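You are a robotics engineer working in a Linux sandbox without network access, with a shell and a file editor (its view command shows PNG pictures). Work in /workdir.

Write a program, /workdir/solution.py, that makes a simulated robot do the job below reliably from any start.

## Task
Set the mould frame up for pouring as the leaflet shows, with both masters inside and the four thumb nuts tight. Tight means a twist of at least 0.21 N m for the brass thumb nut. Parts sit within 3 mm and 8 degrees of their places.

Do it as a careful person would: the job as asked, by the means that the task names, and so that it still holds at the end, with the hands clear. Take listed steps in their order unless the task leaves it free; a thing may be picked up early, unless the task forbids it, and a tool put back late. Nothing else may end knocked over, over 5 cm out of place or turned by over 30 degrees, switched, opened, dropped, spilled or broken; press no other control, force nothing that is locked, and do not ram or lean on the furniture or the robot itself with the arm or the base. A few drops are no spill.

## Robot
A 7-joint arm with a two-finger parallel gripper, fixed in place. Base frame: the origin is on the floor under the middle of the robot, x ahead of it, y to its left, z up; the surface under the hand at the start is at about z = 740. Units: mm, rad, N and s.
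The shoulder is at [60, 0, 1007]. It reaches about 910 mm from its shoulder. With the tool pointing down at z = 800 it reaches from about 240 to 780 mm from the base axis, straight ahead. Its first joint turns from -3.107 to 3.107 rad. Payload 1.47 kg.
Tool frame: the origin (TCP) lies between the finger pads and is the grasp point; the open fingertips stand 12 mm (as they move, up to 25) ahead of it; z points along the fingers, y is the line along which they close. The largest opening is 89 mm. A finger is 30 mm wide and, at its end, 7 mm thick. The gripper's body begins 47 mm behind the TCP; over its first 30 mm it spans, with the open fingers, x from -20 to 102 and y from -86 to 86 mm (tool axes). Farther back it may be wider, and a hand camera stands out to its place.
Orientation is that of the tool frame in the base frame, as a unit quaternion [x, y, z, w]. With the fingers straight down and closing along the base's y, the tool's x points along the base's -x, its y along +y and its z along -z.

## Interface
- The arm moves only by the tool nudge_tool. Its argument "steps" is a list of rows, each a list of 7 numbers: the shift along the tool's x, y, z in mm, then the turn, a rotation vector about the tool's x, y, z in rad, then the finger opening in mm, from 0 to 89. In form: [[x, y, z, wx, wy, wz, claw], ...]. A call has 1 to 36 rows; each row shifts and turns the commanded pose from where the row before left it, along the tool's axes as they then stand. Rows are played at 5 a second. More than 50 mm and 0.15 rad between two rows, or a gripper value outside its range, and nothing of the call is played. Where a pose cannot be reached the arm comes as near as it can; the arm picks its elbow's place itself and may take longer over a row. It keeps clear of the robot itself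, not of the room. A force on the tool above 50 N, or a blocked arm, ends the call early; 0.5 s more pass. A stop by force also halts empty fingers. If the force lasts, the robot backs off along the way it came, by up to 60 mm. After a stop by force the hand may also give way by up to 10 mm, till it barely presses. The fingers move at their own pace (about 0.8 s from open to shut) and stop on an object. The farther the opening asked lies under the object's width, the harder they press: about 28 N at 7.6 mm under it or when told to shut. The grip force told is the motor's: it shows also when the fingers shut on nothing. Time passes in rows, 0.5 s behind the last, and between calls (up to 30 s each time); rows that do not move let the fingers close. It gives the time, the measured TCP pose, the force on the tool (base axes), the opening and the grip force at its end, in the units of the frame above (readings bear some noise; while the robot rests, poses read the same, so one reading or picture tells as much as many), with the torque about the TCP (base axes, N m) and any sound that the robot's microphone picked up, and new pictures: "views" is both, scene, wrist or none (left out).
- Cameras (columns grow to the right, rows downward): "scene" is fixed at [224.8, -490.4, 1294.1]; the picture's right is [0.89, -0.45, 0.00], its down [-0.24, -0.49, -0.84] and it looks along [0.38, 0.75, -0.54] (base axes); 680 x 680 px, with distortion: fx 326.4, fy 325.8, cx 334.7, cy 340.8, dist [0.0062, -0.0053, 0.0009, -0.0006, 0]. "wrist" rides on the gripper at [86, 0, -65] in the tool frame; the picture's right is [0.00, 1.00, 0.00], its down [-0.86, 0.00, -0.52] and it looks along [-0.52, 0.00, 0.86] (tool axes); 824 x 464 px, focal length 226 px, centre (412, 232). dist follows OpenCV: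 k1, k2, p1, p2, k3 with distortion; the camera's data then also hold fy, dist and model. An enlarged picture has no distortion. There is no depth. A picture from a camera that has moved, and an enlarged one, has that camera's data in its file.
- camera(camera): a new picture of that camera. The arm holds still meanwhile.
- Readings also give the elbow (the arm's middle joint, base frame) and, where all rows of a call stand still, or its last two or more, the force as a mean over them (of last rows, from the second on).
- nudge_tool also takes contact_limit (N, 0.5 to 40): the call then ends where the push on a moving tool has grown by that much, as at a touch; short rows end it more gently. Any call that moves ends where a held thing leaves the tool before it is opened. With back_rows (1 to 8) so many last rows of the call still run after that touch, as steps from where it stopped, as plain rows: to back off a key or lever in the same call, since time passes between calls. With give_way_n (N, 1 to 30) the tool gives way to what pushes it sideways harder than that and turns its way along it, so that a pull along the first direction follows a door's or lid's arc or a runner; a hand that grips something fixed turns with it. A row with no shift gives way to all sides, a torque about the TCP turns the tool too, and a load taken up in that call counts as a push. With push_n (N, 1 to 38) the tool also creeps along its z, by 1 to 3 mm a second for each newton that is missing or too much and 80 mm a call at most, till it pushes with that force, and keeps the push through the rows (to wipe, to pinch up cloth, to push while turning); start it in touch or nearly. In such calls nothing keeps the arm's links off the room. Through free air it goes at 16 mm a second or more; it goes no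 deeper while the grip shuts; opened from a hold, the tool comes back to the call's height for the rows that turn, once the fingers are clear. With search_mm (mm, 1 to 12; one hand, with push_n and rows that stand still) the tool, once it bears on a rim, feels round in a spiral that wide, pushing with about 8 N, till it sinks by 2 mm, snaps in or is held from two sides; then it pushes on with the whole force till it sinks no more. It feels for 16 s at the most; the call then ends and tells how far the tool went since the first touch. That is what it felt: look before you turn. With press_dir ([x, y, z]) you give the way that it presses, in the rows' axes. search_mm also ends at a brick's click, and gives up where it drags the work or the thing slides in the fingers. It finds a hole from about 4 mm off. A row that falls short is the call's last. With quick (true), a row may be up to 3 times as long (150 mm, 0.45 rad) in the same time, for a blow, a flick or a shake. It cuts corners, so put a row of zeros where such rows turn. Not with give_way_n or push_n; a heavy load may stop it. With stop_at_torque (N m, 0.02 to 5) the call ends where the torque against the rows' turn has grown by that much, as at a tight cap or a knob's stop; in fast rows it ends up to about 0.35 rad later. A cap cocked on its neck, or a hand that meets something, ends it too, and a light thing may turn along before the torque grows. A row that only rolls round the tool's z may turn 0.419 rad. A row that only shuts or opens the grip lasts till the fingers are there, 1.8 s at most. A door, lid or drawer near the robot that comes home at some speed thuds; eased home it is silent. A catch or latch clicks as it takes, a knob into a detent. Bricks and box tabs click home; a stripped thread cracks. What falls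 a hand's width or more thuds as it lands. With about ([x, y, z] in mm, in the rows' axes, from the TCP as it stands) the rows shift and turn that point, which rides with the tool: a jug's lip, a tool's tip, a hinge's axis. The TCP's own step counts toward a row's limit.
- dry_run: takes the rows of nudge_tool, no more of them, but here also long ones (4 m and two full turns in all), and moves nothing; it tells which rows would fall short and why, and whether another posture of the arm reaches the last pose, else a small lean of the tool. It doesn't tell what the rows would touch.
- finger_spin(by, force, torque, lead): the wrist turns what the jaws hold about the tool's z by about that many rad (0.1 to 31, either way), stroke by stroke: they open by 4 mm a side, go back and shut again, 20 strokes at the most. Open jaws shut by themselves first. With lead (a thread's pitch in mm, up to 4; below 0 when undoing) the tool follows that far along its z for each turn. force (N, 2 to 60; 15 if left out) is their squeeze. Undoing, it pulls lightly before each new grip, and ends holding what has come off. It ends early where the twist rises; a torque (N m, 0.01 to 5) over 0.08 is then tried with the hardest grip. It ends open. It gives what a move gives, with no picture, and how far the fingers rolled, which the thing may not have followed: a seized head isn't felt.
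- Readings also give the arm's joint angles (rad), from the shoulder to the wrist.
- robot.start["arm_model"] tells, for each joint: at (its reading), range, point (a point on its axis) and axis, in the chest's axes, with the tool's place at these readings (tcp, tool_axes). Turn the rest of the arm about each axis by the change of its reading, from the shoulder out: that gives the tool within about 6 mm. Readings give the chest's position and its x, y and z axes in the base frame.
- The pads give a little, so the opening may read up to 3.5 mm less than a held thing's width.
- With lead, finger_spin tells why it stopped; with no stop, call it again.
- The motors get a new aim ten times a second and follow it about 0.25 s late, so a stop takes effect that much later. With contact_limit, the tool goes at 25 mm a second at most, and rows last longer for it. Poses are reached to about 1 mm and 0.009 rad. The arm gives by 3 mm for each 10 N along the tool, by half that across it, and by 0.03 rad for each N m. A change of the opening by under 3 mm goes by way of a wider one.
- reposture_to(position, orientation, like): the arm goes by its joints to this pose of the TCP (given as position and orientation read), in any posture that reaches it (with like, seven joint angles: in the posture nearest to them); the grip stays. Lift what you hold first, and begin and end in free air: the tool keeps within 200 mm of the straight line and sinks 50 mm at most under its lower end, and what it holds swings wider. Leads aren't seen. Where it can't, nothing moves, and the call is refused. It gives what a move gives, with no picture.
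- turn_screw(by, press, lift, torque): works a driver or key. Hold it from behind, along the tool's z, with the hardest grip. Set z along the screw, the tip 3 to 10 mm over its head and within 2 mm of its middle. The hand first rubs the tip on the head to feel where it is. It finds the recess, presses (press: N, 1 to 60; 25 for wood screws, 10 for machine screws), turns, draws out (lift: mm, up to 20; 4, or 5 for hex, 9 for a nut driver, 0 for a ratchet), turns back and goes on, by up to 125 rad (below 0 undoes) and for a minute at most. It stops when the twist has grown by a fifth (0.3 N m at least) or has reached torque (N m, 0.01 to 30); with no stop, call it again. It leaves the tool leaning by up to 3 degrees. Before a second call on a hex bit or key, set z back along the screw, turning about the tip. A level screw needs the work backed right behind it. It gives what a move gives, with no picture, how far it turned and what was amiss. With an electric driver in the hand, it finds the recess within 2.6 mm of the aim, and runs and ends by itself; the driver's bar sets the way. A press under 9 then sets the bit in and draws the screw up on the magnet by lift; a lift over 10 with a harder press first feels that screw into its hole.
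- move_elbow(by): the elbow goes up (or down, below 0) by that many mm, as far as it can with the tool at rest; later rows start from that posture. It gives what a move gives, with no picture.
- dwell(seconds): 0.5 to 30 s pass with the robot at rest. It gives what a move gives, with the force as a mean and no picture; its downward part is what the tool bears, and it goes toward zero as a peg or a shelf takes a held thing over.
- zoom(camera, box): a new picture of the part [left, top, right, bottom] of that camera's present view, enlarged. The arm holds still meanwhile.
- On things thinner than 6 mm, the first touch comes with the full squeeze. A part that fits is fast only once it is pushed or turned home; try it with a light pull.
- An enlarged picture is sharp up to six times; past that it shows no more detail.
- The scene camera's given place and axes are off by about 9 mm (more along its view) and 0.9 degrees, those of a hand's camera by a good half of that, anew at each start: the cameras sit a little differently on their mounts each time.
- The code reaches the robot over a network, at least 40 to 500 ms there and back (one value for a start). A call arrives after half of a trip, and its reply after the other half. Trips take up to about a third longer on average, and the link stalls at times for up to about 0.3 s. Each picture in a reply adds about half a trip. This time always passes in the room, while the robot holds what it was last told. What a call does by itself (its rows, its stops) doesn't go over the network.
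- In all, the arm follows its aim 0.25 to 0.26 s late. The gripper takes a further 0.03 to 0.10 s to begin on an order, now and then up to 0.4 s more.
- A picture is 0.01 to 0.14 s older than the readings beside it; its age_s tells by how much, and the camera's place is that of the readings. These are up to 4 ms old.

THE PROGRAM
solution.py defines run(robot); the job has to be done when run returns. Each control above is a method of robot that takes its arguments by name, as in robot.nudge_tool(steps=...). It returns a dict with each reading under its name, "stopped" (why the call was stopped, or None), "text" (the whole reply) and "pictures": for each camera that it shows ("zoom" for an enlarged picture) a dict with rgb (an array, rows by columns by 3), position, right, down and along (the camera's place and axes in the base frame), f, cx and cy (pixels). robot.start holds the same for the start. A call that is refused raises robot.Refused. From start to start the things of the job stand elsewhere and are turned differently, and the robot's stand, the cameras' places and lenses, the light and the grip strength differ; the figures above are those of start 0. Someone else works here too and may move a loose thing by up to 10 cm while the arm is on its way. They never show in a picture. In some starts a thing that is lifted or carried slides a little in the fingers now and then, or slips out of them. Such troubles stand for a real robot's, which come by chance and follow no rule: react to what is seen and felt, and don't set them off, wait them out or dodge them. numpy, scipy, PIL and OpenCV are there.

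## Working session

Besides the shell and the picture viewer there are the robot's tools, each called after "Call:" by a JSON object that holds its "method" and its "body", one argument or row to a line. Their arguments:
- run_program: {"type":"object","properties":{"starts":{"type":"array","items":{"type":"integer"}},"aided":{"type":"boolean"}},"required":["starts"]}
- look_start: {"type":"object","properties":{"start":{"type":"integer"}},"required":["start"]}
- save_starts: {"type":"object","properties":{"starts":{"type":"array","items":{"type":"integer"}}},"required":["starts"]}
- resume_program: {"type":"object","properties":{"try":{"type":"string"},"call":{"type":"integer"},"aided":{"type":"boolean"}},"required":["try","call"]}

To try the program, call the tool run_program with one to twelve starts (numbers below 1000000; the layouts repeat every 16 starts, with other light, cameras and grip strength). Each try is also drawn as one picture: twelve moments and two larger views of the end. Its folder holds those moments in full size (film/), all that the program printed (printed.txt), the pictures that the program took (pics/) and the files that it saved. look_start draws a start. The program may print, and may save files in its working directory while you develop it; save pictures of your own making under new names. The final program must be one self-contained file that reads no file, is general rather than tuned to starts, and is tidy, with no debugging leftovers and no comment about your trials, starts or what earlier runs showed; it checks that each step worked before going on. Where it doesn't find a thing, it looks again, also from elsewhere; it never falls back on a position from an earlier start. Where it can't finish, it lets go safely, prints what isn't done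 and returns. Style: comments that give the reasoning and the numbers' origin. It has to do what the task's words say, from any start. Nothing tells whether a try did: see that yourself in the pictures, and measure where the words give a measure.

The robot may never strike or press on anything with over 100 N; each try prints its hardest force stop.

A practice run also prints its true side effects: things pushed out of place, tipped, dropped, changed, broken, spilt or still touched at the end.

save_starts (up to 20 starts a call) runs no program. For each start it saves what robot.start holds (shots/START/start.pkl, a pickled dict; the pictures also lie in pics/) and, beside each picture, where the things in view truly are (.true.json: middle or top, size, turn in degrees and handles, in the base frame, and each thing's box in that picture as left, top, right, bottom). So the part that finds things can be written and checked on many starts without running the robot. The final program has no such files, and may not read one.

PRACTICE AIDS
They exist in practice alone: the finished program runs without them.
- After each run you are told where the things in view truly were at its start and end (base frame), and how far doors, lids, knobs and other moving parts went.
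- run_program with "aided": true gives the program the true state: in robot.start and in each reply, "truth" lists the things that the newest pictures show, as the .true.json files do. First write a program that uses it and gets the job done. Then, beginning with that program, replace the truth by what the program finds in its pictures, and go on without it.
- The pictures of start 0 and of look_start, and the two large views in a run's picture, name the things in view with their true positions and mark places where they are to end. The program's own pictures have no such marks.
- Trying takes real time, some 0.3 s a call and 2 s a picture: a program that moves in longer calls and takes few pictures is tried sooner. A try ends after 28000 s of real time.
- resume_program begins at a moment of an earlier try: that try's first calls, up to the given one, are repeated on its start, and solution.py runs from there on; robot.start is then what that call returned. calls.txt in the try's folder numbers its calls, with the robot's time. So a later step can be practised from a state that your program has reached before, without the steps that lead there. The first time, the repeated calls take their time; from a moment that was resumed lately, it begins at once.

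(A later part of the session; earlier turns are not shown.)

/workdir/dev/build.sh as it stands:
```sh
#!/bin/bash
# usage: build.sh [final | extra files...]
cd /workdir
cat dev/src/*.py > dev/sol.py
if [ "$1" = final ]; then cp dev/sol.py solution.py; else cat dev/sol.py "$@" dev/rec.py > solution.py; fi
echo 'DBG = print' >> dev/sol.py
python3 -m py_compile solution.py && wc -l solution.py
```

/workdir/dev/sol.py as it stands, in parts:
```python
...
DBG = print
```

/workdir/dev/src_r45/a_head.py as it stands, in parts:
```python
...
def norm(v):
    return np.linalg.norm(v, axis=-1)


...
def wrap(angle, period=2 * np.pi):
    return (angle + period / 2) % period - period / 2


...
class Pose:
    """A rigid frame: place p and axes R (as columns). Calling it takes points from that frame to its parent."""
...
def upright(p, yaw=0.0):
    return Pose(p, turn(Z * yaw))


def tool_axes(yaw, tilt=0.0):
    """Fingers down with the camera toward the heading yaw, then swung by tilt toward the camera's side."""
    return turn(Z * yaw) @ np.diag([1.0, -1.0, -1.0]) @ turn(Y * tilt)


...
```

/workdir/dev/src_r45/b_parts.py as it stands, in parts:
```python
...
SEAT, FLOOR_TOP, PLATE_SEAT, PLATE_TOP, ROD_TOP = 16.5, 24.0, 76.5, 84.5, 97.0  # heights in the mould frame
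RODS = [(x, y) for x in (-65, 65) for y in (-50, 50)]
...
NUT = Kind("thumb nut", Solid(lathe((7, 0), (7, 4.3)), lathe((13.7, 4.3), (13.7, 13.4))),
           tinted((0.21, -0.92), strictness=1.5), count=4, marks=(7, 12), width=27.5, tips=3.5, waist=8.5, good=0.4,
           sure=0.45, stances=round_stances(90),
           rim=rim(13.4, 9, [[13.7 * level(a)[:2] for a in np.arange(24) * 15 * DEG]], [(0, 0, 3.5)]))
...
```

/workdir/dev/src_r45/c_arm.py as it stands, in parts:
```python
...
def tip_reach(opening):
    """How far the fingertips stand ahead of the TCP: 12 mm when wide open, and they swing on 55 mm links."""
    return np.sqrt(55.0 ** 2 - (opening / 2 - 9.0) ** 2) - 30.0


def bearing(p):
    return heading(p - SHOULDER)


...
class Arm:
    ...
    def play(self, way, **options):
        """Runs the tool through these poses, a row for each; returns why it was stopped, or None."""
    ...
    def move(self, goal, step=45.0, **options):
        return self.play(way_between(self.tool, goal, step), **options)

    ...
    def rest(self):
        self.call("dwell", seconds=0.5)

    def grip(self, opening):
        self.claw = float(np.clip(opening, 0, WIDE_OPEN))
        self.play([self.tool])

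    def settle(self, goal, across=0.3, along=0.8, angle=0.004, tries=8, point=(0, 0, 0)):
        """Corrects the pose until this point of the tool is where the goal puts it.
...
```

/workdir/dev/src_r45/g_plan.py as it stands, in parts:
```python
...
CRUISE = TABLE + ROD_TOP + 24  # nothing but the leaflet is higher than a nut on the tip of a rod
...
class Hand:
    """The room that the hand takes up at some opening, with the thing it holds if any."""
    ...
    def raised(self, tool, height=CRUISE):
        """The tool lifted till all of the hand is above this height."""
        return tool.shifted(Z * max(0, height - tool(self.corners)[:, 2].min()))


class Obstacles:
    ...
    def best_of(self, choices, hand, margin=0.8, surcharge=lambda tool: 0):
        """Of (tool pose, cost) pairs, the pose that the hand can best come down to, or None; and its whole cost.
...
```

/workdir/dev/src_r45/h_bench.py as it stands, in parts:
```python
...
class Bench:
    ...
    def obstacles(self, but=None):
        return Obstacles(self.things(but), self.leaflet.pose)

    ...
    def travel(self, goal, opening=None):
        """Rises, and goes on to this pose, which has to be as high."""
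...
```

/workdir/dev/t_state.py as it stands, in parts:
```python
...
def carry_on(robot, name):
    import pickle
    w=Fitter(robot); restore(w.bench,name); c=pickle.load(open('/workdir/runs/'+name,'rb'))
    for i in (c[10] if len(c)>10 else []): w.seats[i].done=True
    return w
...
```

```bash
cd /workdir; cat dev/src/e_fit.py dev/src/f_find.py
```

```text
# ---------------------------------------------------------------------------------------------------------------------
# Fitting a thing's outline to pictures
# ---------------------------------------------------------------------------------------------------------------------

def silhouette(solid, view, pose, count=140):
    """Points on the solid's outline in this view (in the solid's frame) and the outward normals in the picture."""
    flat = [view.project(pose(piece)) for piece in solid.pieces]
    loops = [cv2.convexHull(pixels.astype(np.float32), returnPoints=False)[:, 0] for pixels in flat]
    sides = [np.roll(pixels[loop], -1, 0) - pixels[loop] for pixels, loop in zip(flat, loops)]
    outward = [unit(side[:, ::-1] * (1, -1)) for side in sides]
    spacing = max(2.0, 2 * np.ptp(np.concatenate(flat), axis=0).sum() / count)
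    points, normals = [], []
    for i, (piece, loop) in enumerate(zip(solid.pieces, loops)):
        run_up = np.r_[0, np.cumsum(norm(sides[i]))]
        place = np.interp(np.arange(spacing / 2, run_up[-1], spacing), run_up, np.arange(len(run_up)))
        k, share = place.astype(int), place[:, None] % 1
        found = piece[loop[k]] * (1 - share) + piece[np.roll(loop, -1)[k]] * share
        beside = view.project(pose(found)) + 1.5 * outward[i][k]
        free = np.ones(len(k), bool)
        for j in range(len(loops)):
            if j != i:
                free &= ((beside[:, None] - flat[j][loops[j]]) * outward[j]).sum(2).max(1) > 0
        points.append(found[free])
        normals.append(outward[i][k][free])
    return np.concatenate(points), np.concatenate(normals)


def face_edges(rim, view, pose):
    """The edges of a top face: points, outward normals in the picture, and whether a side wall shows beyond each."""
    points, outward, depth = rim
    pixels = view.project(pose(points))
    normals = unit(view.project(pose(points + 0.1 * np.cross(Z, outward))) - pixels)[:, ::-1] * (1, -1)
    normals *= np.sign(((view.project(pose(points + 0.1 * outward)) - pixels) * normals).sum(1))[:, None]
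    wall = ((view.project(pose(points - Z * depth)) - pixels) * normals).sum(1)
    clear = (wall < 0.5) | (wall > 3)  # a thinner strip of wall would blur two edges into one
    return points[clear], normals[clear], wall[clear] > 3


class Trace:
    """How much the picture looks like the thing's edge, along lines across each point of its expected outline."""

    def __init__(self, kind, view, pose, reach, hiders=()):
        # At a grazing angle a top face mirrors the room and loses its colour.
        grazing = kind.likeness and unit(view.camera.p - pose.p) @ pose.R[:, 2] < 0.55
        if kind.rim is not None and not grazing:
            points, normals, walled = face_edges(kind.rim, view, pose)
        else:
            points, normals = silhouette(kind.solid, view, pose, kind.samples)
            walled = np.zeros(len(points), bool)
        self.view, self.expected = view, len(points)
        camera = view.camera
        shown = view.shows(pose(points))
        for solid, place in hiders:
            back = place.inv()
            shown[shown] = ~solid.hides(back(camera.p), (back @ pose)(points[shown]), 0.3)
        self.points, self.normals, walled = points[shown], normals[shown], walled[shown]
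        self.pixels = view.project(pose(self.points))
        self.scale = view.f / max(camera.inv()(pose(kind.solid.middle))[2], 40.0)  # pixels for each mm
        self.half = int(2 * np.clip(reach * self.scale, 4, 200))  # the lines are sampled at half pixels
        self.strength = np.zeros((0, 2 * self.half + 1))
        if len(self.points):
            steps = np.arange(-self.half - 6, self.half + 7) / 2
            colours = view.colours(self.pixels[:, None] + self.normals[:, None] * steps[:, None])
            inner, outer = colours[:, 4:-8], colours[:, 8:-4]
            change = np.where(walled[:, None], (inner - outer).mean(2), norm(inner - outer) / 1.5)
            change = np.maximum(change, 0) / ((inner + outer).mean(2) / 2 + 20)
            self.change, self.strength = change, change / (change + 0.06)
            if kind.likeness:
                like = kind.likeness(colours)
                self.strength *= like[:, :-12] * np.where(walled[:, None], 1, 1 - kind.distinct * like[:, 12:])

    def offsets(self, pose, camera=None):
        return ((self.view.project(pose(self.points), camera) - self.pixels) * self.normals).sum(1)

    def snap(self, pose, window):
        """Picks, on each line, the best edge within window mm of where this pose puts it."""
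        steps = np.arange(-self.half, self.half + 1) / 2
        self.edge, self.weight = np.zeros(len(self.points)), np.zeros(len(self.points))
        if len(self.points):
            away = (steps - self.offsets(pose)[:, None]) / max(window * self.scale, 2.0)
            c = self.change
            peaks = (c[:, 1:-1] >= c[:, :-2]) & (c[:, 1:-1] > c[:, 2:])
            score = (self.strength * np.sqrt(c) * np.maximum(1 - away ** 2 / 2, 0))[:, 1:-1] * peaks
            row, k = np.arange(len(c)), score.argmax(1) + 1
            before, at, after = c[row, k - 1], c[row, k], c[row, k + 1]
            self.edge = steps[k] + 0.25 * (after - before) / np.maximum(2 * at - before - after, 1e-6)
            self.weight = np.clip((self.strength[row, k] - 0.25) / 0.3, 0, 1) * (score.max(1) > 0)

    def misses(self, pose, camera=None):
        """How far the picked edges are from the pose's outline, in units of what a good fit leaves."""
        return (self.offsets(pose, camera) - self.edge) / np.hypot(0.6, 0.12 * self.scale)


def search_lines(traces, slopes):
    """The change of pose, in units of its spread, that puts most of the outline on edges: a shrinking random search."""
    generator = np.random.default_rng(0)
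    free = slopes[0].shape[1]
    tries = np.r_[np.zeros((1, free)), generator.uniform(-2.2, 2.2, (1499, free))]
    for size in (0.5, 0.25, 0.12, 0.06, 0.03):
        score = -0.004 * (tries ** 2).sum(1) * sum(len(slope) for slope in slopes)
        for trace, slope in zip(traces, slopes):
            if len(slope):
                width = 2 * int(np.median(norm(slope)) * size * 0.7) + 3
                soft = cv2.blur(cv2.dilate(trace.strength.astype(np.float32), np.ones((1, width))), (width, 1))
                k = np.clip((tries @ slope.T * 2 + trace.half + 0.5).astype(int), 0, 2 * trace.half)
                score += soft[np.arange(len(slope)), k].sum(1)
        best = tries[np.argsort(-score)[:20]]
        tries = np.r_[best, np.repeat(best, 30, 0) + generator.normal(0, size / 2, (600, free))]
    return best[0]


class Fit:
    """A thing's pose from its outline in one or more views.

    spread is how far the guess may be off along and about the given axes (0: not at all), turning about pivot.
    quality is the share of the visible outline that lies on edges, seen the share of the outline that is visible.
    """

    def __init__(self, kind, views, guess, spread, axes=np.eye(3), pivot=None, hiders=(), shifts=None):
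        spread = np.array(spread, float)
        basis = np.diag(spread)[spread > 0]
        pivot = guess(kind.solid.middle) if pivot is None else pivot

        def posed(change):
            move = change @ basis
            return guess.turned(axes @ move[3:], pivot).shifted((axes if shifts is None else shifts) @ move[:3])

        change, steps = np.zeros(len(basis)), 0.01 * np.eye(len(basis))
        reach = 2.5 * (spread[:3].max() + spread[3:].max() * norm(guess(kind.solid.corners) - pivot).max())
        traces = [Trace(kind, view, guess, reach, hiders) for view in views]
        if len(basis):
            change = search_lines(traces, [np.array([t.offsets(posed(s)) * 100 for s in steps]).T for t in traces])
        for window in (0.5 + 0.05 * reach, 0.5, 0.35):
            traces = [Trace(kind, view, posed(change), 1.5 * window, hiders) for view in views]
            for trace in traces:
                trace.snap(posed(change), window)
            weight = np.concatenate([trace.weight for trace in traces])
            misses = np.array([np.concatenate([trace.misses(posed(change + s)) for trace in traces])
                               for s in [0, *steps]])
            slope, step = (misses[1:] - misses[0]).T * 100, np.zeros(len(basis))
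            for _ in range(8):
                # Neighbouring points share their errors, so that five of them count as one.
                trust = 0.2 * weight / (1 + (misses[0] + slope @ step) ** 2)
                step = -np.linalg.solve(slope.T * trust @ slope + np.eye(len(basis)), slope.T * trust @ misses[0] + change)
            change = change + step
        self.kind, self.pose, self.traces, self.camera = kind, posed(change), traces, views[0].camera
        self.seen = len(weight) / max(sum(trace.expected for trace in traces), 1)
        self.quality = float(((abs(misses[0] + slope @ step) < 2) & (weight > 0.3)).sum() / max(len(weight), 12))


def top_view(view, centre, half, step=1.0):
    """The picture laid on the level plane through centre, as rows of y and columns of x, and where it shows it."""
    ticks = np.arange(-half, half + step / 2, step)
    points = centre + ticks[None, :, None] * X + ticks[:, None, None] * Y
    pixels = view.project(points)
    shown = cv2.remap(view.open_part, *pixels.astype(np.float32).transpose(2, 0, 1), cv2.INTER_NEAREST) > 0
    shrink = step * view.f / norm(view.camera.p - centre)
    return view.colours(pixels, max(0.5, 0.4 * shrink)), shown


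def best_match(image, step, pattern, half, yaws):
    """Where and how turned the pattern (a function of points) best matches a top view: score, shift and yaw."""
    ticks = np.arange(-int(half / step), int(half / step) + 1) * step
    points = ticks[None, :, None] * X + ticks[:, None, None] * Y
    found = []
    for yaw in yaws:
        scores = cv2.matchTemplate(image.astype(np.float32), pattern(points @ turn(Z * yaw)).astype(np.float32),
                                   cv2.TM_CCOEFF_NORMED)
        row, column = np.unravel_index(scores.argmax(), scores.shape)
        middle = (len(scores) - 1) / 2
        found.append((scores.max(), np.array([column - middle, row - middle, 0]) * step, yaw))
    return max(found, key=lambda match: match[0])


# ---------------------------------------------------------------------------------------------------------------------
# Finding the base, and calibrating the camera on it
# ---------------------------------------------------------------------------------------------------------------------

def on_floor(points):
    x, y = abs(points[..., 0]), abs(points[..., 1])
    inside = (x < 53.4) & (y < 46.9) | (x < 61.9) & (y < 38.4)
    for hole_x, hole_y, radius in FLOOR_HOLES:
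        inside &= norm(points[..., :2] - (hole_x, hole_y)) > radius
    return inside


def spot_base(view, near, within, depth_error=0.0):
    """Finds the base by its olive floor, which is greener than the bare metal and the mat round it."""
    image, shown = top_view(view, near + Z * FLOOR_TOP, within + 80, 2.5)
    red, blue = chroma(image)
    green = -red - blue
    green -= np.median(green[shown]) if shown.any() else 0
    # The top plate and the walls are far greener than the floor, and would drown it.
    green = np.where(shown & (green < 0.3) & (red > -0.2), np.maximum(green, -0.05), 0)
    green += np.random.default_rng(0).normal(0, 0.02, green.shape)  # so that blank patches match nothing
    _, shift, yaw = best_match(green, 2.5, on_floor, 75, np.arange(0, 180, 5) * DEG)
    tilt = depth_error / 1000
    fits = [Fit(FLOOR, [view], upright(near + shift, yaw + flip), (2, 2, depth_error, tilt, tilt, 0.03),
                shifts=np.column_stack([X, Y, unit(view.camera.p - near - shift)])) for flip in (0, np.pi)]
    return max(fits, key=lambda fit: fit.quality)


def calibrate(eye, fits):
    """The camera's mount and the base's pose that agree best with the floor's edges in all these views.

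    Each view's pose may be off by its own noise, about 0.1 mm and 0.6 mrad. The mount is told to be off by a few mm
    and half a degree, more along the view; the table is told to be at about z = 740.
    """
    base, traces = fits[-1].pose, [fit.traces[0] for fit in fits]
    spread = np.r_[5, 5, 15, 0.01, 0.01, 0.01, 50, 50, 2, 0.5, np.tile([0.1] * 3 + [0.0006] * 3, len(traces))]

    def unpack(values):
        v = values * spread
        mount = NOMINAL_MOUNT @ Pose(v[:3], turn(v[3:6]))
        place = upright(np.r_[base.p[:2], TABLE] + v[6:9], base.yaw + v[9])
        return mount, place, [Pose(e[:3], turn(e[3:])) for e in v[10:].reshape(-1, 6)]

    def misses(values, i):
        mount, place, noise = unpack(values)
        return traces[i].misses(place, traces[i].view.hand @ noise[i] @ mount)

    trusts = [0.5 * t.weight / (1 + t.misses(fit.pose, fit.camera) ** 2) for t, fit in zip(traces, fits)]
    values, steps = np.zeros(len(spread)), 1e-3 * np.eye(len(spread))
    for _ in range(4):
        matrix, vector = np.eye(len(values)), values.copy()
        for i, trust in enumerate(trusts):
            own = np.r_[0:10, 10 + 6 * i:16 + 6 * i]
            miss = misses(values, i)
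            slope = np.array([misses(values + steps[k], i) - miss for k in own]) * 1e3
            matrix[np.ix_(own, own)] += slope * trust @ slope.T
            vector[own] += slope * trust @ miss
        values -= np.linalg.solve(matrix, vector)
    eye.mount, place, _ = unpack(values)
    return place, np.sqrt(np.mean(values[10:] ** 2))


def crossings(view_a, pixels_a, view_b, pixels_b):
    """Where the rays through matched pixels of two views meet, for the pairs that do meet at a good angle."""
    a, b, between = view_a.rays(pixels_a), view_b.rays(pixels_b), view_b.camera.p - view_a.camera.p
    across = np.cross(a, b)
    sine = np.maximum(norm(across), 1e-6)
    depth = (np.cross(between, b) * across).sum(1) / sine ** 2
    return (view_a.camera.p + a * depth[:, None])[(abs(across @ between) < 1.5 * sine) & (sine > 0.15) & (depth > 0)]


def spot_leaflet(views):
    """The leaflet's stand (origin mid-foot, x toward its back), from the sloping plane that its print lies in."""
    sift = cv2.SIFT_create(contrastThreshold=0.02)
    marks = [(view, *sift.detectAndCompute(cv2.cvtColor(view.rgb, cv2.COLOR_RGB2GRAY), view.open_part))
             for view in views]
    points = [np.zeros((0, 3))]
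    for (a, spots_a, looks_a), (b, spots_b, looks_b) in itertools.combinations(marks, 2):
        if min(len(spots_a), len(spots_b)) > 2:
            pairs = [best for best, second in cv2.BFMatcher().knnMatch(looks_a, looks_b, k=2)
                     if best.distance < 0.75 * second.distance]
            if pairs:
                points.append(crossings(a, [spots_a[m.queryIdx].pt for m in pairs],
                                        b, [spots_b[m.trainIdx].pt for m in pairs]))
    points = np.concatenate(points)
    points = points[(points[:, 2] > TABLE + 30) & (points[:, 2] < TABLE + 280)]
    if len(points) < 40:
        return None
    # For the right heading all printed points lead down the slope to one foot line.
    yaws = np.arange(-180, 180, 0.5) * DEG
    feet = np.array([level(yaw) for yaw in yaws]) @ points.T - (points[:, 2] - TABLE) / np.tan(LEAFLET_SLOPE)
    counts = np.array([np.histogram(row, 500, (0, 1500))[0] for row in feet])
    row, column = np.unravel_index((counts[:, 1:] + counts[:, :-1]).argmax(), (len(yaws), 499))
    printed = abs(feet[row] - 3 * (column + 1)) < 4
    if printed.sum() < 40:
        return None
    side = np.percentile(points[printed] @ level(yaws[row] + np.pi / 2), (1, 99)).mean()
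    guess = upright(Z * TABLE, yaws[row]) @ Pose((np.median(feet[row, printed]), side, 0))
    return Fit(LEAFLET_BOARD, views, guess @ BOARD, (1, 30, 0, 0, 0, 0.005), guess.R).pose @ BOARD.inv()


def paper_colour(views, leaflet):
    """The colour of the leaflet's white paper, which takes up most of its area."""
    points = (leaflet @ BOARD)([(x, y, 0) for x in range(20, 200, 9) for y in range(-190, 190, 9)])
    colours = [view.colours(view.project(points[None]))[0, view.shows(points)] for view in views]
    return np.percentile(np.concatenate(colours), 60, axis=0)


def cover(view, things, above=0):
    """For each pixel, how high the highest of these things is that shows in it, or 0.

    Of the leaflet only the part above the given height counts.
    """
    heights, back = np.zeros(view.rgb.shape[:2], np.float32), view.camera.inv()
    pieces = [thing.pose(piece) for thing in things
              for piece in ([LEAFLET.skin[LEAFLET.skin[:, 2] >= above]] if thing.kind is LEAFLET
                            else thing.kind.solid.pieces)]
    for piece in sorted(pieces, key=lambda corners: corners[:, 2].max()):
        pixels = view.project(piece[back(piece)[:, 2] > 10])
        if len(pixels):
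            cv2.fillConvexPoly(heights, cv2.convexHull(pixels.astype(np.int32)), piece[:, 2].max())
    return heights


def likely_spots(kind, heights, views, leaflet, known=(), above=0, step=3.0):
    """Spots over which, at these heights, the views agree on a patch of the thing's colour and size; best first.

    Known things are left out, and so is the leaflet above some height, as it shows pictures of all the parts.
    """
    depths, sides = np.arange(-340, 200, step), np.arange(-560, 560, step)
    grid = leaflet.pose(depths[:, None, None] * X + sides[None, :, None] * Y)
    sums = np.zeros((len(heights), *grid.shape[:2], 2))
    for view in views:
        free = view.open_part * (cover(view, [leaflet, *known], above) == 0)
        layers = np.dstack([kind.mark_likeness(view.rgb * view.eye.gains) * free, free]).astype(np.float32)
        for total, height in zip(sums, heights):
            total += cv2.remap(layers, view.project(grid + Z * height).astype(np.float32), None, cv2.INTER_LINEAR)
    share = (sums[..., 0] / np.maximum(sums[..., 1], min(len(views), 1.5))).min(0)
    size = kind.solid.size[0] / 2 / step
    patch = cv2.GaussianBlur(share, (0, 0), 0.4 * size) - cv2.GaussianBlur(share, (0, 0), 1.8 * size)
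    peaks = (patch > 0.12) & (patch == cv2.dilate(patch, np.ones((2 * int(size) + 1,) * 2)))
    return grid[peaks][np.argsort(-patch[peaks])]


def fit_standing(kind, views, spot, spread, hiders=()):
    """The best fit of the thing standing near this spot, turned any way. A shadow may have pulled the spot aside."""
    yaws, twist = (np.arange(0, kind.period, 0.27), 0.08) if kind.period else ([0.0], 0)
    fits = [Fit(kind, views, upright(spot, yaw), (spread, spread, 0, 0, 0, twist), hiders=hiders) for yaw in yaws]
    best = max(fits, key=lambda fit: fit.quality)
    if 0.25 < best.quality < 0.7:
        fits += [Fit(kind, views, upright(best.pose.p, yaw), (2 * spread, 2 * spread, 0, 0, 0, twist), hiders=hiders)
                 for yaw in yaws]
    return max(fits, key=lambda fit: fit.quality)


def likely_poses(kind, views, spot, half, things, most=6):
    """Poses within half of the spot, any way up, in which the part shows its colour to all the views.

    A few hundred random poses each climb to their best fit in a grid that holds how well the views agree.
    """
    step = np.clip(kind.width / 12, 1.5, 2.5)
    corner = np.r_[spot[:2] - half, TABLE - step]
    counts = (np.array([2 * half, 2 * half, 150]) / step).astype(int)
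    grid = corner + np.indices(counts).reshape(3, -1, counts[2]).transpose(1, 2, 0) * step
    agreed, alike = 0, (kind.likeness, WOOD) if kind in (ACORN, TOADSTOOL, FUNNEL) else (kind.likeness,)
    twins = [thing for thing in things if thing.kind.likeness in alike]
    things = [Thing(LEAFLET_BOARD, thing.pose @ BOARD) if thing.kind is LEAFLET else thing for thing in things]
    for view in views:
        like, free = kind.likeness(cv2.GaussianBlur(view.rgb, (0, 0), 1) * view.eye.gains), cover(view, twins) == 0
        layers = np.dstack([like * np.where(free, 1, 0.5), cover(view, things), view.open_part * free]).astype(np.float32)
        like, top, free = cv2.split(cv2.remap(layers, view.project(grid).astype(np.float32), None, cv2.INTER_NEAREST))
        agreed += np.where((free > 0) & (top < grid[..., 2] + 2), like, 0.35 + 0.25 * like) / len(views)
    agreed = np.pad(agreed.reshape(counts)[1:-1, 1:-1, 1:-1], 1)
    generator = np.random.default_rng(0)
    skin = generator.permutation(kind.skin)[:150] - kind.solid.middle

    # A thin sheet fits into the coloured space in many ways, but in only one does the colour end all round its edge.
    fringe = skin[:60] / (abs(skin[:60]) / (kind.solid.size / 2 + 6))[:, ::2].max(1, keepdims=True) * (1, 0, 1)

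    def shares(points, middles, turns, lowest):
        cells = (middles[:, None] + points @ turns.as_matrix().transpose(0, 2, 1) - corner) / step
        return agreed[tuple(np.clip((cells + 0.5).astype(int), lowest, counts - 1 - lowest).T)]

    def score(middles, turns):
        inside = (shares(skin, middles, turns, 0) ** 3).mean(0)
        return inside * (1.3 - shares(fringe, middles, turns, 1).mean(0)) if kind in WALLS else inside

    odds = agreed.ravel() ** 9
    middles = grid.reshape(-1, 3)[generator.choice(odds.size, 8000, p=odds / odds.sum())]
    turns = Rotation.from_quat(generator.normal(size=(8000, 4)))
    best = np.argsort(-score(middles, turns))[:200]
    for size in np.geomspace(0.3, 0.015, 30):
        parents, jitter = np.repeat(best, 12), generator.normal(0, size, (2, 2400, 3))
        jitter[:, ::12] = 0
        middles = middles[parents] + jitter[0] * norm(skin).mean() * 0.7
        turns = Rotation.from_rotvec(jitter[1]) * turns[parents]
        scores = score(middles, turns)
        best = np.arange(0, 2400, 12) + scores.reshape(-1, 12).argmax(1)
    poses = []
    for i in best[np.argsort(-scores[best])]:
        pose = kind.centred(middles[i], turns[i].as_matrix())
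        apart = [abs(kind.solid.distances((other.inv() @ pose)(skin + kind.solid.middle))).max() for other in poses]
        if len(poses) < most and scores[i] > 0.15 and min(apart, default=np.inf) > 0.2 * norm(skin).mean():
            poses.append(pose)
            DBG('     likely', pose(kind.solid.middle).round(), round(pose.lean / DEG), round(scores[i], 2))
    return poses


def gap_under(points, things):
    return min([points[:, 2].min() - TABLE] + [thing.distances(points).min() for thing in things])


def landed(kind, pose, things):
    """The pose let down onto what lies under it. A rod, which is under 3 mm deep anywhere, may pass through it."""
    skin = pose(kind.skin[::3])
    fall = next(fall for fall in itertools.count(-8) if gap_under(skin - Z * fall, things) < -3)
    return pose.shifted(Z * (3.5 - fall))


def fit_fallen(kind, views, spot, half, things, last=None):
    """The best fit of a part that has dropped near this spot, however it has come to rest; None if there is none.

    last is the pose in which it was last known.
    """
    hiders = [(thing.kind.solid, thing.pose) for thing in things]
    twins = [thing for thing in things if thing.kind.likeness is kind.likeness]
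    tilt = (3 if kind.period else 5) / norm(kind.solid.size)

    def refined(pose, size):
        return Fit(kind, views, pose, size * np.r_[1, 1, 1, tilt, tilt, tilt * bool(kind.period)], pose.R, hiders=hiders)

    def in_stances(pose):
        return [kind.centred(pose(kind.solid.middle), toppled(pose.R, stance)) for stance in kind.stances]

    def merit(fit):
        """A part has to rest on something, can't be sunk into anything, and can't be one that is known already."""
        skin = fit.pose(kind.skin)
        known = any(np.mean(twin.distances(skin) < 1.5) > 0.3 for twin in twins)
        rests = np.interp(gap_under(skin, things), (-14, -5, 3, 8), (0, 1, 1, 0))
        return fit.quality * ramp(fit.seen, 0.1, 0.4) * rests * (not known)

    poses = likely_poses(kind, views, spot, half, things)
    seeds = poses[:2] + ([last] if last and norm((last.p - spot)[:2]) < half else [])
    if poses and not kind.period:  # the colour alone doesn't tell which way a stubby, round part points
        poses += [kind.centred(poses[0](kind.solid.middle), turn(Z * 2.4 * k) @ turn(X * np.arccos(up)))
                  for k, up in enumerate(np.linspace(-1, 1, 32))]
    poses += [landed(kind, pose, things) for seed in seeds for pose in in_stances(seed)]
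    if not poses:
        return None
    for size, keep in ((1.5, 6), (1, 3), (0.5, 1)):
        fits = sorted((refined(pose, size) for pose in poses), key=merit)[-keep:]
        poses = [fit.pose for fit in fits]
        DBG('     fits', *[(f.pose(kind.solid.middle).round(), round(f.pose.lean / DEG), round(merit(f), 2)) for f in fits[::-1][:3]])
    # One that is within a few degrees of a stance most likely has exactly that.
    fits += [Fit(kind, views, pose, (0.5, 0.5, 0.5, 0, 0, tilt / 2), hiders=hiders) for pose in in_stances(poses[0])
             if pose.R[2] @ poses[0].R[2] > np.cos(6 * DEG)]
    best = fits[-1] if merit(fits[-1]) > merit(fits[0]) - 0.03 else fits[0]
    DBG('   examined', kind.name, spot.round(), best.pose(kind.solid.middle).round(1), round(best.pose.lean / DEG), round(merit(best), 2), round(best.quality, 2), round(best.seen, 2))
    if kind is NUT and abs(best.pose.R[2, 2]) > 0.9:  # from above, only its height tells on which side its hub is
        best.pose = min(best.pose, best.pose @ Pose(Z * 17.7, turn(X * np.pi)),
                        key=lambda pose: abs(gap_under(pose(kind.solid.corners), things) - 0.5))
    return best if merit(best) > kind.sure else None


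def nearest_views(views, point, leaflet, most=4):
    """The views that show this point from nearest by."""
    back = leaflet.inv()
    showing = [view for view in views if view.shows(point[None], 10)[0]
               and not LEAFLET.solid.hides(back(view.camera.p), back(point[None]))[0]]
    return sorted(showing, key=lambda view: norm(view.camera.p - point))[:most]


def on_plate(points):
    x, y = abs(points[..., 0]), abs(points[..., 1])
    return (x < 78) & (y < 63) & ~((x > 12) & (x < 52) & (y < 37))


def spot_plate(views, near, hiders=()):
    """The top plate, lying near this spot on its cradle or on the table."""
    fits = []
    for height in (CRADLE.height, 0):
        image, shown = top_view(views[0], near + Z * (height + PLATE.height), 190, 2.5)
        _, shift, yaw = best_match(PLATE.likeness(image) * shown, 2.5, on_plate, 105, np.arange(0, 180, 4) * DEG)
        fits.append(Fit(PLATE, views, upright(near + Z * height + shift, yaw), (2, 2, 0, 0, 0, 0.03), hiders=hiders))
    return max(fits, key=lambda fit: fit.quality)


def on_rack(points):
    x, y = points[..., 0], points[..., 1]
    return (abs(x) < 45) & (abs(y) < 70.5) & (abs(y[..., None] - RACK_SLOTS).min(-1) > 3)


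def spot_rack(view, near, within):
    """The rack and the walls that stand in it, from straight above, where the walls don't hide each other."""
    image, shown = top_view(view, near + Z * RACK.height, within + 90, 1.5)
    score, shift, yaw = best_match(WOOD(image) * shown, 1.5, on_rack, 90, np.arange(0, 180, 2) * DEG)
    DBG('rack', round(score, 2), shift.round(), yaw / DEG)
    if score < 0.45:
        return []
    things = [Thing(RACK, upright(near + shift, yaw))]
    for slot in RACK_SLOTS:
        pose = things[0].pose @ Pose((0, slot, RACK_FLOOR))
        for kind in (LONG_WALL, SHORT_WALL):
            # Seen from above, the top corners of a wall stand out over the mat, clear of the rack.
            ends = pose([(side * (kind.radius - inset), 0, 57) for side in (-1, 1) for inset in (3, 5, 7)])
            if acrylic(view.colours(view.project(ends[None]))).mean() > 0.4:
                things.append(Thing(kind, pose))
                break
    return things
```

```bash
cd /workdir; cat dev/rec.py | head -80; ls runs | tail -30 | tr '\n' ' '; ls runs/045_start48; tail -5 runs/045_start48/calls.txt | cut -c1-200; cat dev/t_state.py
```

```text
# ---- development recorder (not part of the final program) ----
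import pickle as _pk, traceback as _tb, sys as _sys
class _Rec:
    def __init__(s, robot):
        s._r = robot; s.start = robot.start; s.Refused = robot.Refused
        s._f = open('log.pkl', 'wb'); s._n = 0
        if 'scene' not in (s.start.get('pictures') or {}):
            s.start = dict(robot.dwell(seconds=0.5)); s.start['pictures'] = robot.camera(camera='wrist')['pictures']; s._n = 2
        s._put('start', {}, s.start)
    def _put(s, name, kw, r):
        q = dict(r)
        q['pictures'] = {k: {**{a: b for a, b in v.items() if a != 'rgb'}, 'jpg': cv2.imencode('.jpg', v['rgb'][:, :, ::-1], [cv2.IMWRITE_JPEG_QUALITY, 96, cv2.IMWRITE_JPEG_SAMPLING_FACTOR, cv2.IMWRITE_JPEG_SAMPLING_FACTOR_444])[1]} for k, v in (r.get('pictures') or {}).items()}
        _pk.dump((name, kw, q), s._f); s._f.flush()
    def __getattr__(s, name):
        def call(**kw):
            r = getattr(s._r, name)(**kw); s._n += 1; s._put(name, kw, r); return r
        return call
_R = []
def DBG(*a, **k): print(f'{_R[0]._n:4d}' if _R else '', *a, **k)
def DUMP(w):
    b = w.bench; e = b.eye; done = [i for i, s in enumerate(w.seats) if s.done]
    _pk.dump((e.mount.p,e.mount.R,b.base.pose.p,b.base.pose.yaw,b.leaflet.pose.p,b.leaflet.pose.yaw,e.gains,[(t.kind.name,t.pose.p,t.pose.R) for t in b.loose],[(t.kind.name,t.pose.p,t.pose.R) for t in b.fitted],e.offset,done),open(f'state{_R[0]._n}.pkl' if done else 'cal.pkl','wb'))
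    DBG('state', len(done), 't', w.arm.reply['t'])
def EXAMINED(b, kind, views, spot, half, things):
    names = {id(v): n for n, v in globals().items() if isinstance(v, Kind)}
    _pk.dump(dict(kind=names[id(kind)], calls=[v.call for v in views], spot=spot, half=half, last=b.last and (b.last.p, b.last.R), things=[(names[id(t.kind)], t.pose.p, t.pose.R) for t in things]), open(f'exam{_R[0]._n}.pkl', 'wb'))
_look = Eye.look
def _look2(s, *a, **k):
    v = _look(s, *a, **k); v.call = _R[0]._n; return v
Eye.look = _look2
_fit = Fit.__init__; _ff = []
def _fit2(s, kind, views, guess, spread, axes=np.eye(3), pivot=None, hiders=(), shifts=None):
    import sys
    _fit(s, kind, views, guess, spread, axes, pivot, hiders, shifts)
    names = {id(v): n for n, v in globals().items() if isinstance(v, Kind)}; names.update({id(v.solid): n for n, v in globals().items() if isinstance(v, Kind)})
    if not _ff: _ff.append(open('fits.pkl', 'wb'))
    _pk.dump(dict(by=sys._getframe(1).f_code.co_name, kind=names.get(id(kind)), calls=[getattr(v, 'call', 0) for v in views], guess=(guess.p, guess.R), spread=spread, axes=axes, pivot=pivot,
                  hiders=[(names.get(id(h)), p.p, p.R) for h, p in hiders], shifts=shifts, pose=(s.pose.p, s.pose.R), quality=s.quality, seen=s.seen), _ff[0]); _ff[0].flush()
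Fit.__init__ = _fit2
_run = run
def run(robot):
    import sys
    np.set_printoptions(suppress=True, linewidth=200)
    out = sys.stdout; sys.stdout = open('out.txt', 'w', buffering=1)
    try: _R.append(_Rec(robot)); _run(_R[0])
    except Exception: _tb.print_exc(file=sys.stdout); print(_tb.format_exc()[-150:], file=out)
    finally: sys.stdout = out; print(*[l for l in open('out.txt') if l.startswith(('Stopped', 'The mould'))], sum('TROUBLE' in l for l in open('out.txt')), 'troubles')
041_start13 041_start3 041_start5 041_start6 041_start8 042_start0 043_start0 044_start5 045_start48 045_start49 045_start50 045_start51 045_start52 045_start53 045_start54 045_start55 045_start56 045_start57 045_start58 045_start59 046_start12 046_start15 046_start16 046_start17 046_start18 046_start19 046_start20 046_start21 046_start22 046_start23 cal.pkl
calls.txt
exam579.pkl
exam657.pkl
film
film.png
fits.pkl
log.pkl
out.txt
pics
printed.txt
solution.py
state113.pkl
state142.pkl
state192.pkl
state222.pkl
state250.pkl
state276.pkl
state302.pkl
state331.pkl
state358.pkl
state385.pkl
state417.pkl
state443.pkl
state467.pkl
state497.pkl
state528.pkl
state562.pkl
state607.pkl
state640.pkl
state684.pkl
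state86.pkl
681 1458.9 s nudge_tool
682 1460.0 s nudge_tool
683 1461.1 s dwell
684 1461.2 s zoom
685 1462.8 s nudge_tool
def dump(b, name='cal.pkl'):
    import pickle; e=b.eye
    pickle.dump((e.mount.p,e.mount.R,b.base.pose.p,b.base.pose.yaw,b.leaflet.pose.p,b.leaflet.pose.yaw,e.gains,[(t.kind.name,t.pose.p,t.pose.R) for t in b.loose],[(t.kind.name,t.pose.p,t.pose.R) for t in b.fitted],e.offset),open(name,'wb'))
def restore(b, name):
    import pickle; c=pickle.load(open('/workdir/runs/'+name,'rb')); K={k.name:k for k in globals().values() if isinstance(k,Kind)}
    b.eye.mount=Pose(c[0],c[1]); b.base=Thing(BASE,upright(c[2],c[3])); b.leaflet=Thing(LEAFLET,upright(c[4],c[5])); b.eye.gains=c[6]
    b.loose,b.fitted=[[Thing(K[n],Pose(p,R)) for n,p,R in l] for l in c[7:9]]
    b.stood=[t.pose.p for t in b.loose]+[b.leaflet.pose((-250,s,0)) for s in (-300,300)]
    if len(c)>9: b.eye.offsets=[c[9]]*30
def brief(arm):
    r=arm.reply
    return ' | '.join(l for l in r['text'].split('\n') if not l.startswith(('chest','elbow','joint','orient','grasp_f')))
def carry_on(robot, name):
    import pickle
    w=Fitter(robot); restore(w.bench,name); c=pickle.load(open('/workdir/runs/'+name,'rb'))
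    for i in (c[10] if len(c)>10 else []): w.seats[i].done=True
    return w
def finish(w, n=99):
    for seat in [s for s in w.seats if not s.done][:n]: w.fill(seat)
```

```bash
cd /workdir; cat > dev/t_tmp.py <<'EOF'

def run(robot):
    w = carry_on(robot, '045_start48/state684.pkl'); arm, bench = w.arm, w.bench
    for i in (0, 3, 1, 2):
        p = bench.base.pose((*RODS[i], PLATE_TOP + NUT.tips + tip_reach(NUT.width)))
        nut = min((t for t in bench.fitted if t.kind is NUT), key=lambda t: norm(t.middle - p))
        tool, _ = bench.obstacles(nut).best_of([(Pose(p, tool_axes(bearing(p) + y)), 0) for y in np.arange(-1.5, 1.6, 0.2)], Hand(NUT.width + 10))
        bench.travel(Hand(NUT.width + 10).raised(tool, CRUISE + 20), NUT.width + 10)
        arm.move(tool, 5, contact_limit=4); arm.settle(tool)
        arm.grip(0); arm.rest(); t0 = arm.reply['torque'][2]; y0 = arm.tool.yaw; out = []
        for k in range(14):
            arm.play([arm.tool @ upright((0, 0, 0), 0.02)])
            out.append((round(-wrap(arm.tool.yaw - y0), 3), round(arm.reply['torque'][2] - t0, 2)))
            if abs(out[-1][1]) > 0.27: break
        DBG('NUT', i, t0, out)
        arm.grip(NUT.width + 10)
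EOF
dev/build.sh dev/t_state.py dev/t_tmp.py
```

```text
2471 solution.py
```

Call:
{"method": "resume_program", "body": {
  "try": "045_start48",
  "call": 684
}}

```text
start 48: the program ran to its end; ended at 1569 s after 100 calls; force stops 0; side effects: none; picture: runs/047_start48/film.png
truly, at the start (base frame, mm): mould frame base middle [435.0, 274.0, 788.0], turned -53.0 degrees; toadstool master middle [262.0, 209.0, 762.0], turned -45.0 degrees; acorn master middle [318.0, 188.0, 762.0], turned 17.0 degrees; blue register key middle [219.0, 302.0, 751.0], turned -161.0 degrees; blue register key middle [789.0, 85.0, 751.0], turned 173.0 degrees; blue register key middle [384.0, 116.0, 751.0], turned -151.0 degrees; blue register key middle [675.0, 112.0, 751.0], turned -26.0 degrees; slotted corner post middle [299.0, 251.0, 770.0], turned 47.0 degrees; slotted corner post middle [180.0, 354.0, 770.0], turned 156.0 degrees; slotted corner post middle [234.0, 508.0, 770.0], turned 26.0 degrees; slotted corner post middle [364.0, 160.0, 770.0], turned 47.0 degrees; short acrylic wall middle [516.0, 116.0, 778.0], turned -49.0 degrees; short acrylic wall middle [543.0, 140.0, 778.0], turned -49.0 degrees; long acrylic wall middle [571.0, 165.0, 778.0], turned -49.0 degrees; long acrylic wall middle [599.0, 189.0, 778.0], turned -49.0 degrees; teal top plate middle [300.0, 409.0, 758.0], turned -45.0 degrees
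truly, at the end (base frame, mm): mould frame base middle [434.0, 274.0, 788.0], turned -53.0 degrees; toadstool master middle [420.0, 293.0, 779.0], turned 3.0 degrees; acorn master middle [449.0, 255.0, 779.0], turned 84.0 degrees; blue register key middle [386.0, 289.0, 768.0], turned 107.0 degrees; blue register key middle [482.0, 260.0, 768.0], turned 121.0 degrees; blue register key middle [434.0, 324.0, 768.0], turned -154.0 degrees; blue register key middle [434.0, 225.0, 768.0], turned 93.0 degrees; slotted corner post middle [435.0, 357.0, 787.0], turned 131.0 degrees; slotted corner post middle [433.0, 192.0, 787.0], turned 131.0 degrees; slotted corner post middle [514.0, 253.0, 787.0], turned -144.0 degrees; slotted corner post middle [355.0, 295.0, 787.0], turned 35.0 degrees; short acrylic wall middle [395.0, 326.0, 787.0], turned 37.0 degrees; short acrylic wall middle [473.0, 223.0, 787.0], turned 37.0 degrees; long acrylic wall middle [394.0, 243.0, 787.0], turned -53.0 degrees; long acrylic wall middle [475.0, 305.0, 787.0], turned -53.0 degrees; teal top plate middle [435.0, 274.0, 821.0], turned -53.0 degrees
0 troubles
```

```bash
cd /workdir; ls runs/045_start48/film; cat $(ls -d runs/047*)/out.txt | cut -c1-300
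```

```text
00_0s.png
01_38s.png
02_88s.png
03_142s.png
04_200s.png
05_275s.png
06_380s.png
07_522s.png
08_739s.png
09_1053s.png
10_1310s.png
11_1463s.png
  28 NUT 0 0.05 [(np.float64(0.015), 0.1), (np.float64(0.042), 0.07), (np.float64(0.058), -0.01), (np.float64(0.077), 0.02), (np.float64(0.097), -0.05), (np.float64(0.125), 0.02), (np.float64(0.141), -0.04), (np.float64(0.16), -0.09), (np.float64(0.185), -0.11), (np.float64(0.197), 0.11), (np.float6
  43 NUT 3 -0.03 [(np.float64(0.017), 0.05), (np.float64(0.036), 0.06), (np.float64(0.048), 0.07), (np.float64(0.069), 0.21), (np.float64(0.088), 0.19), (np.float64(0.106), 0.26), (np.float64(0.127), 0.3)]
  71 NUT 1 0.07 [(np.float64(0.015), 0.19), (np.float64(0.036), 0.18), (np.float64(0.057), 0.16), (np.float64(0.078), 0.18), (np.float64(0.098), 0.11), (np.float64(0.119), 0.15), (np.float64(0.137), 0.1), (np.float64(0.16), 0.14), (np.float64(0.178), 0.14), (np.float64(0.2), 0.06), (np.float64(0.222
  99 NUT 2 0.09 [(np.float64(0.018), 0.25), (np.float64(0.037), 0.19), (np.float64(0.058), 0.16), (np.float64(0.081), 0.17), (np.float64(0.098), 0.12), (np.float64(0.116), 0.19), (np.float64(0.143), 0.14), (np.float64(0.159), 0.12), (np.float64(0.181), 0.06), (np.float64(0.198), 0.1), (np.float64(0.
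```

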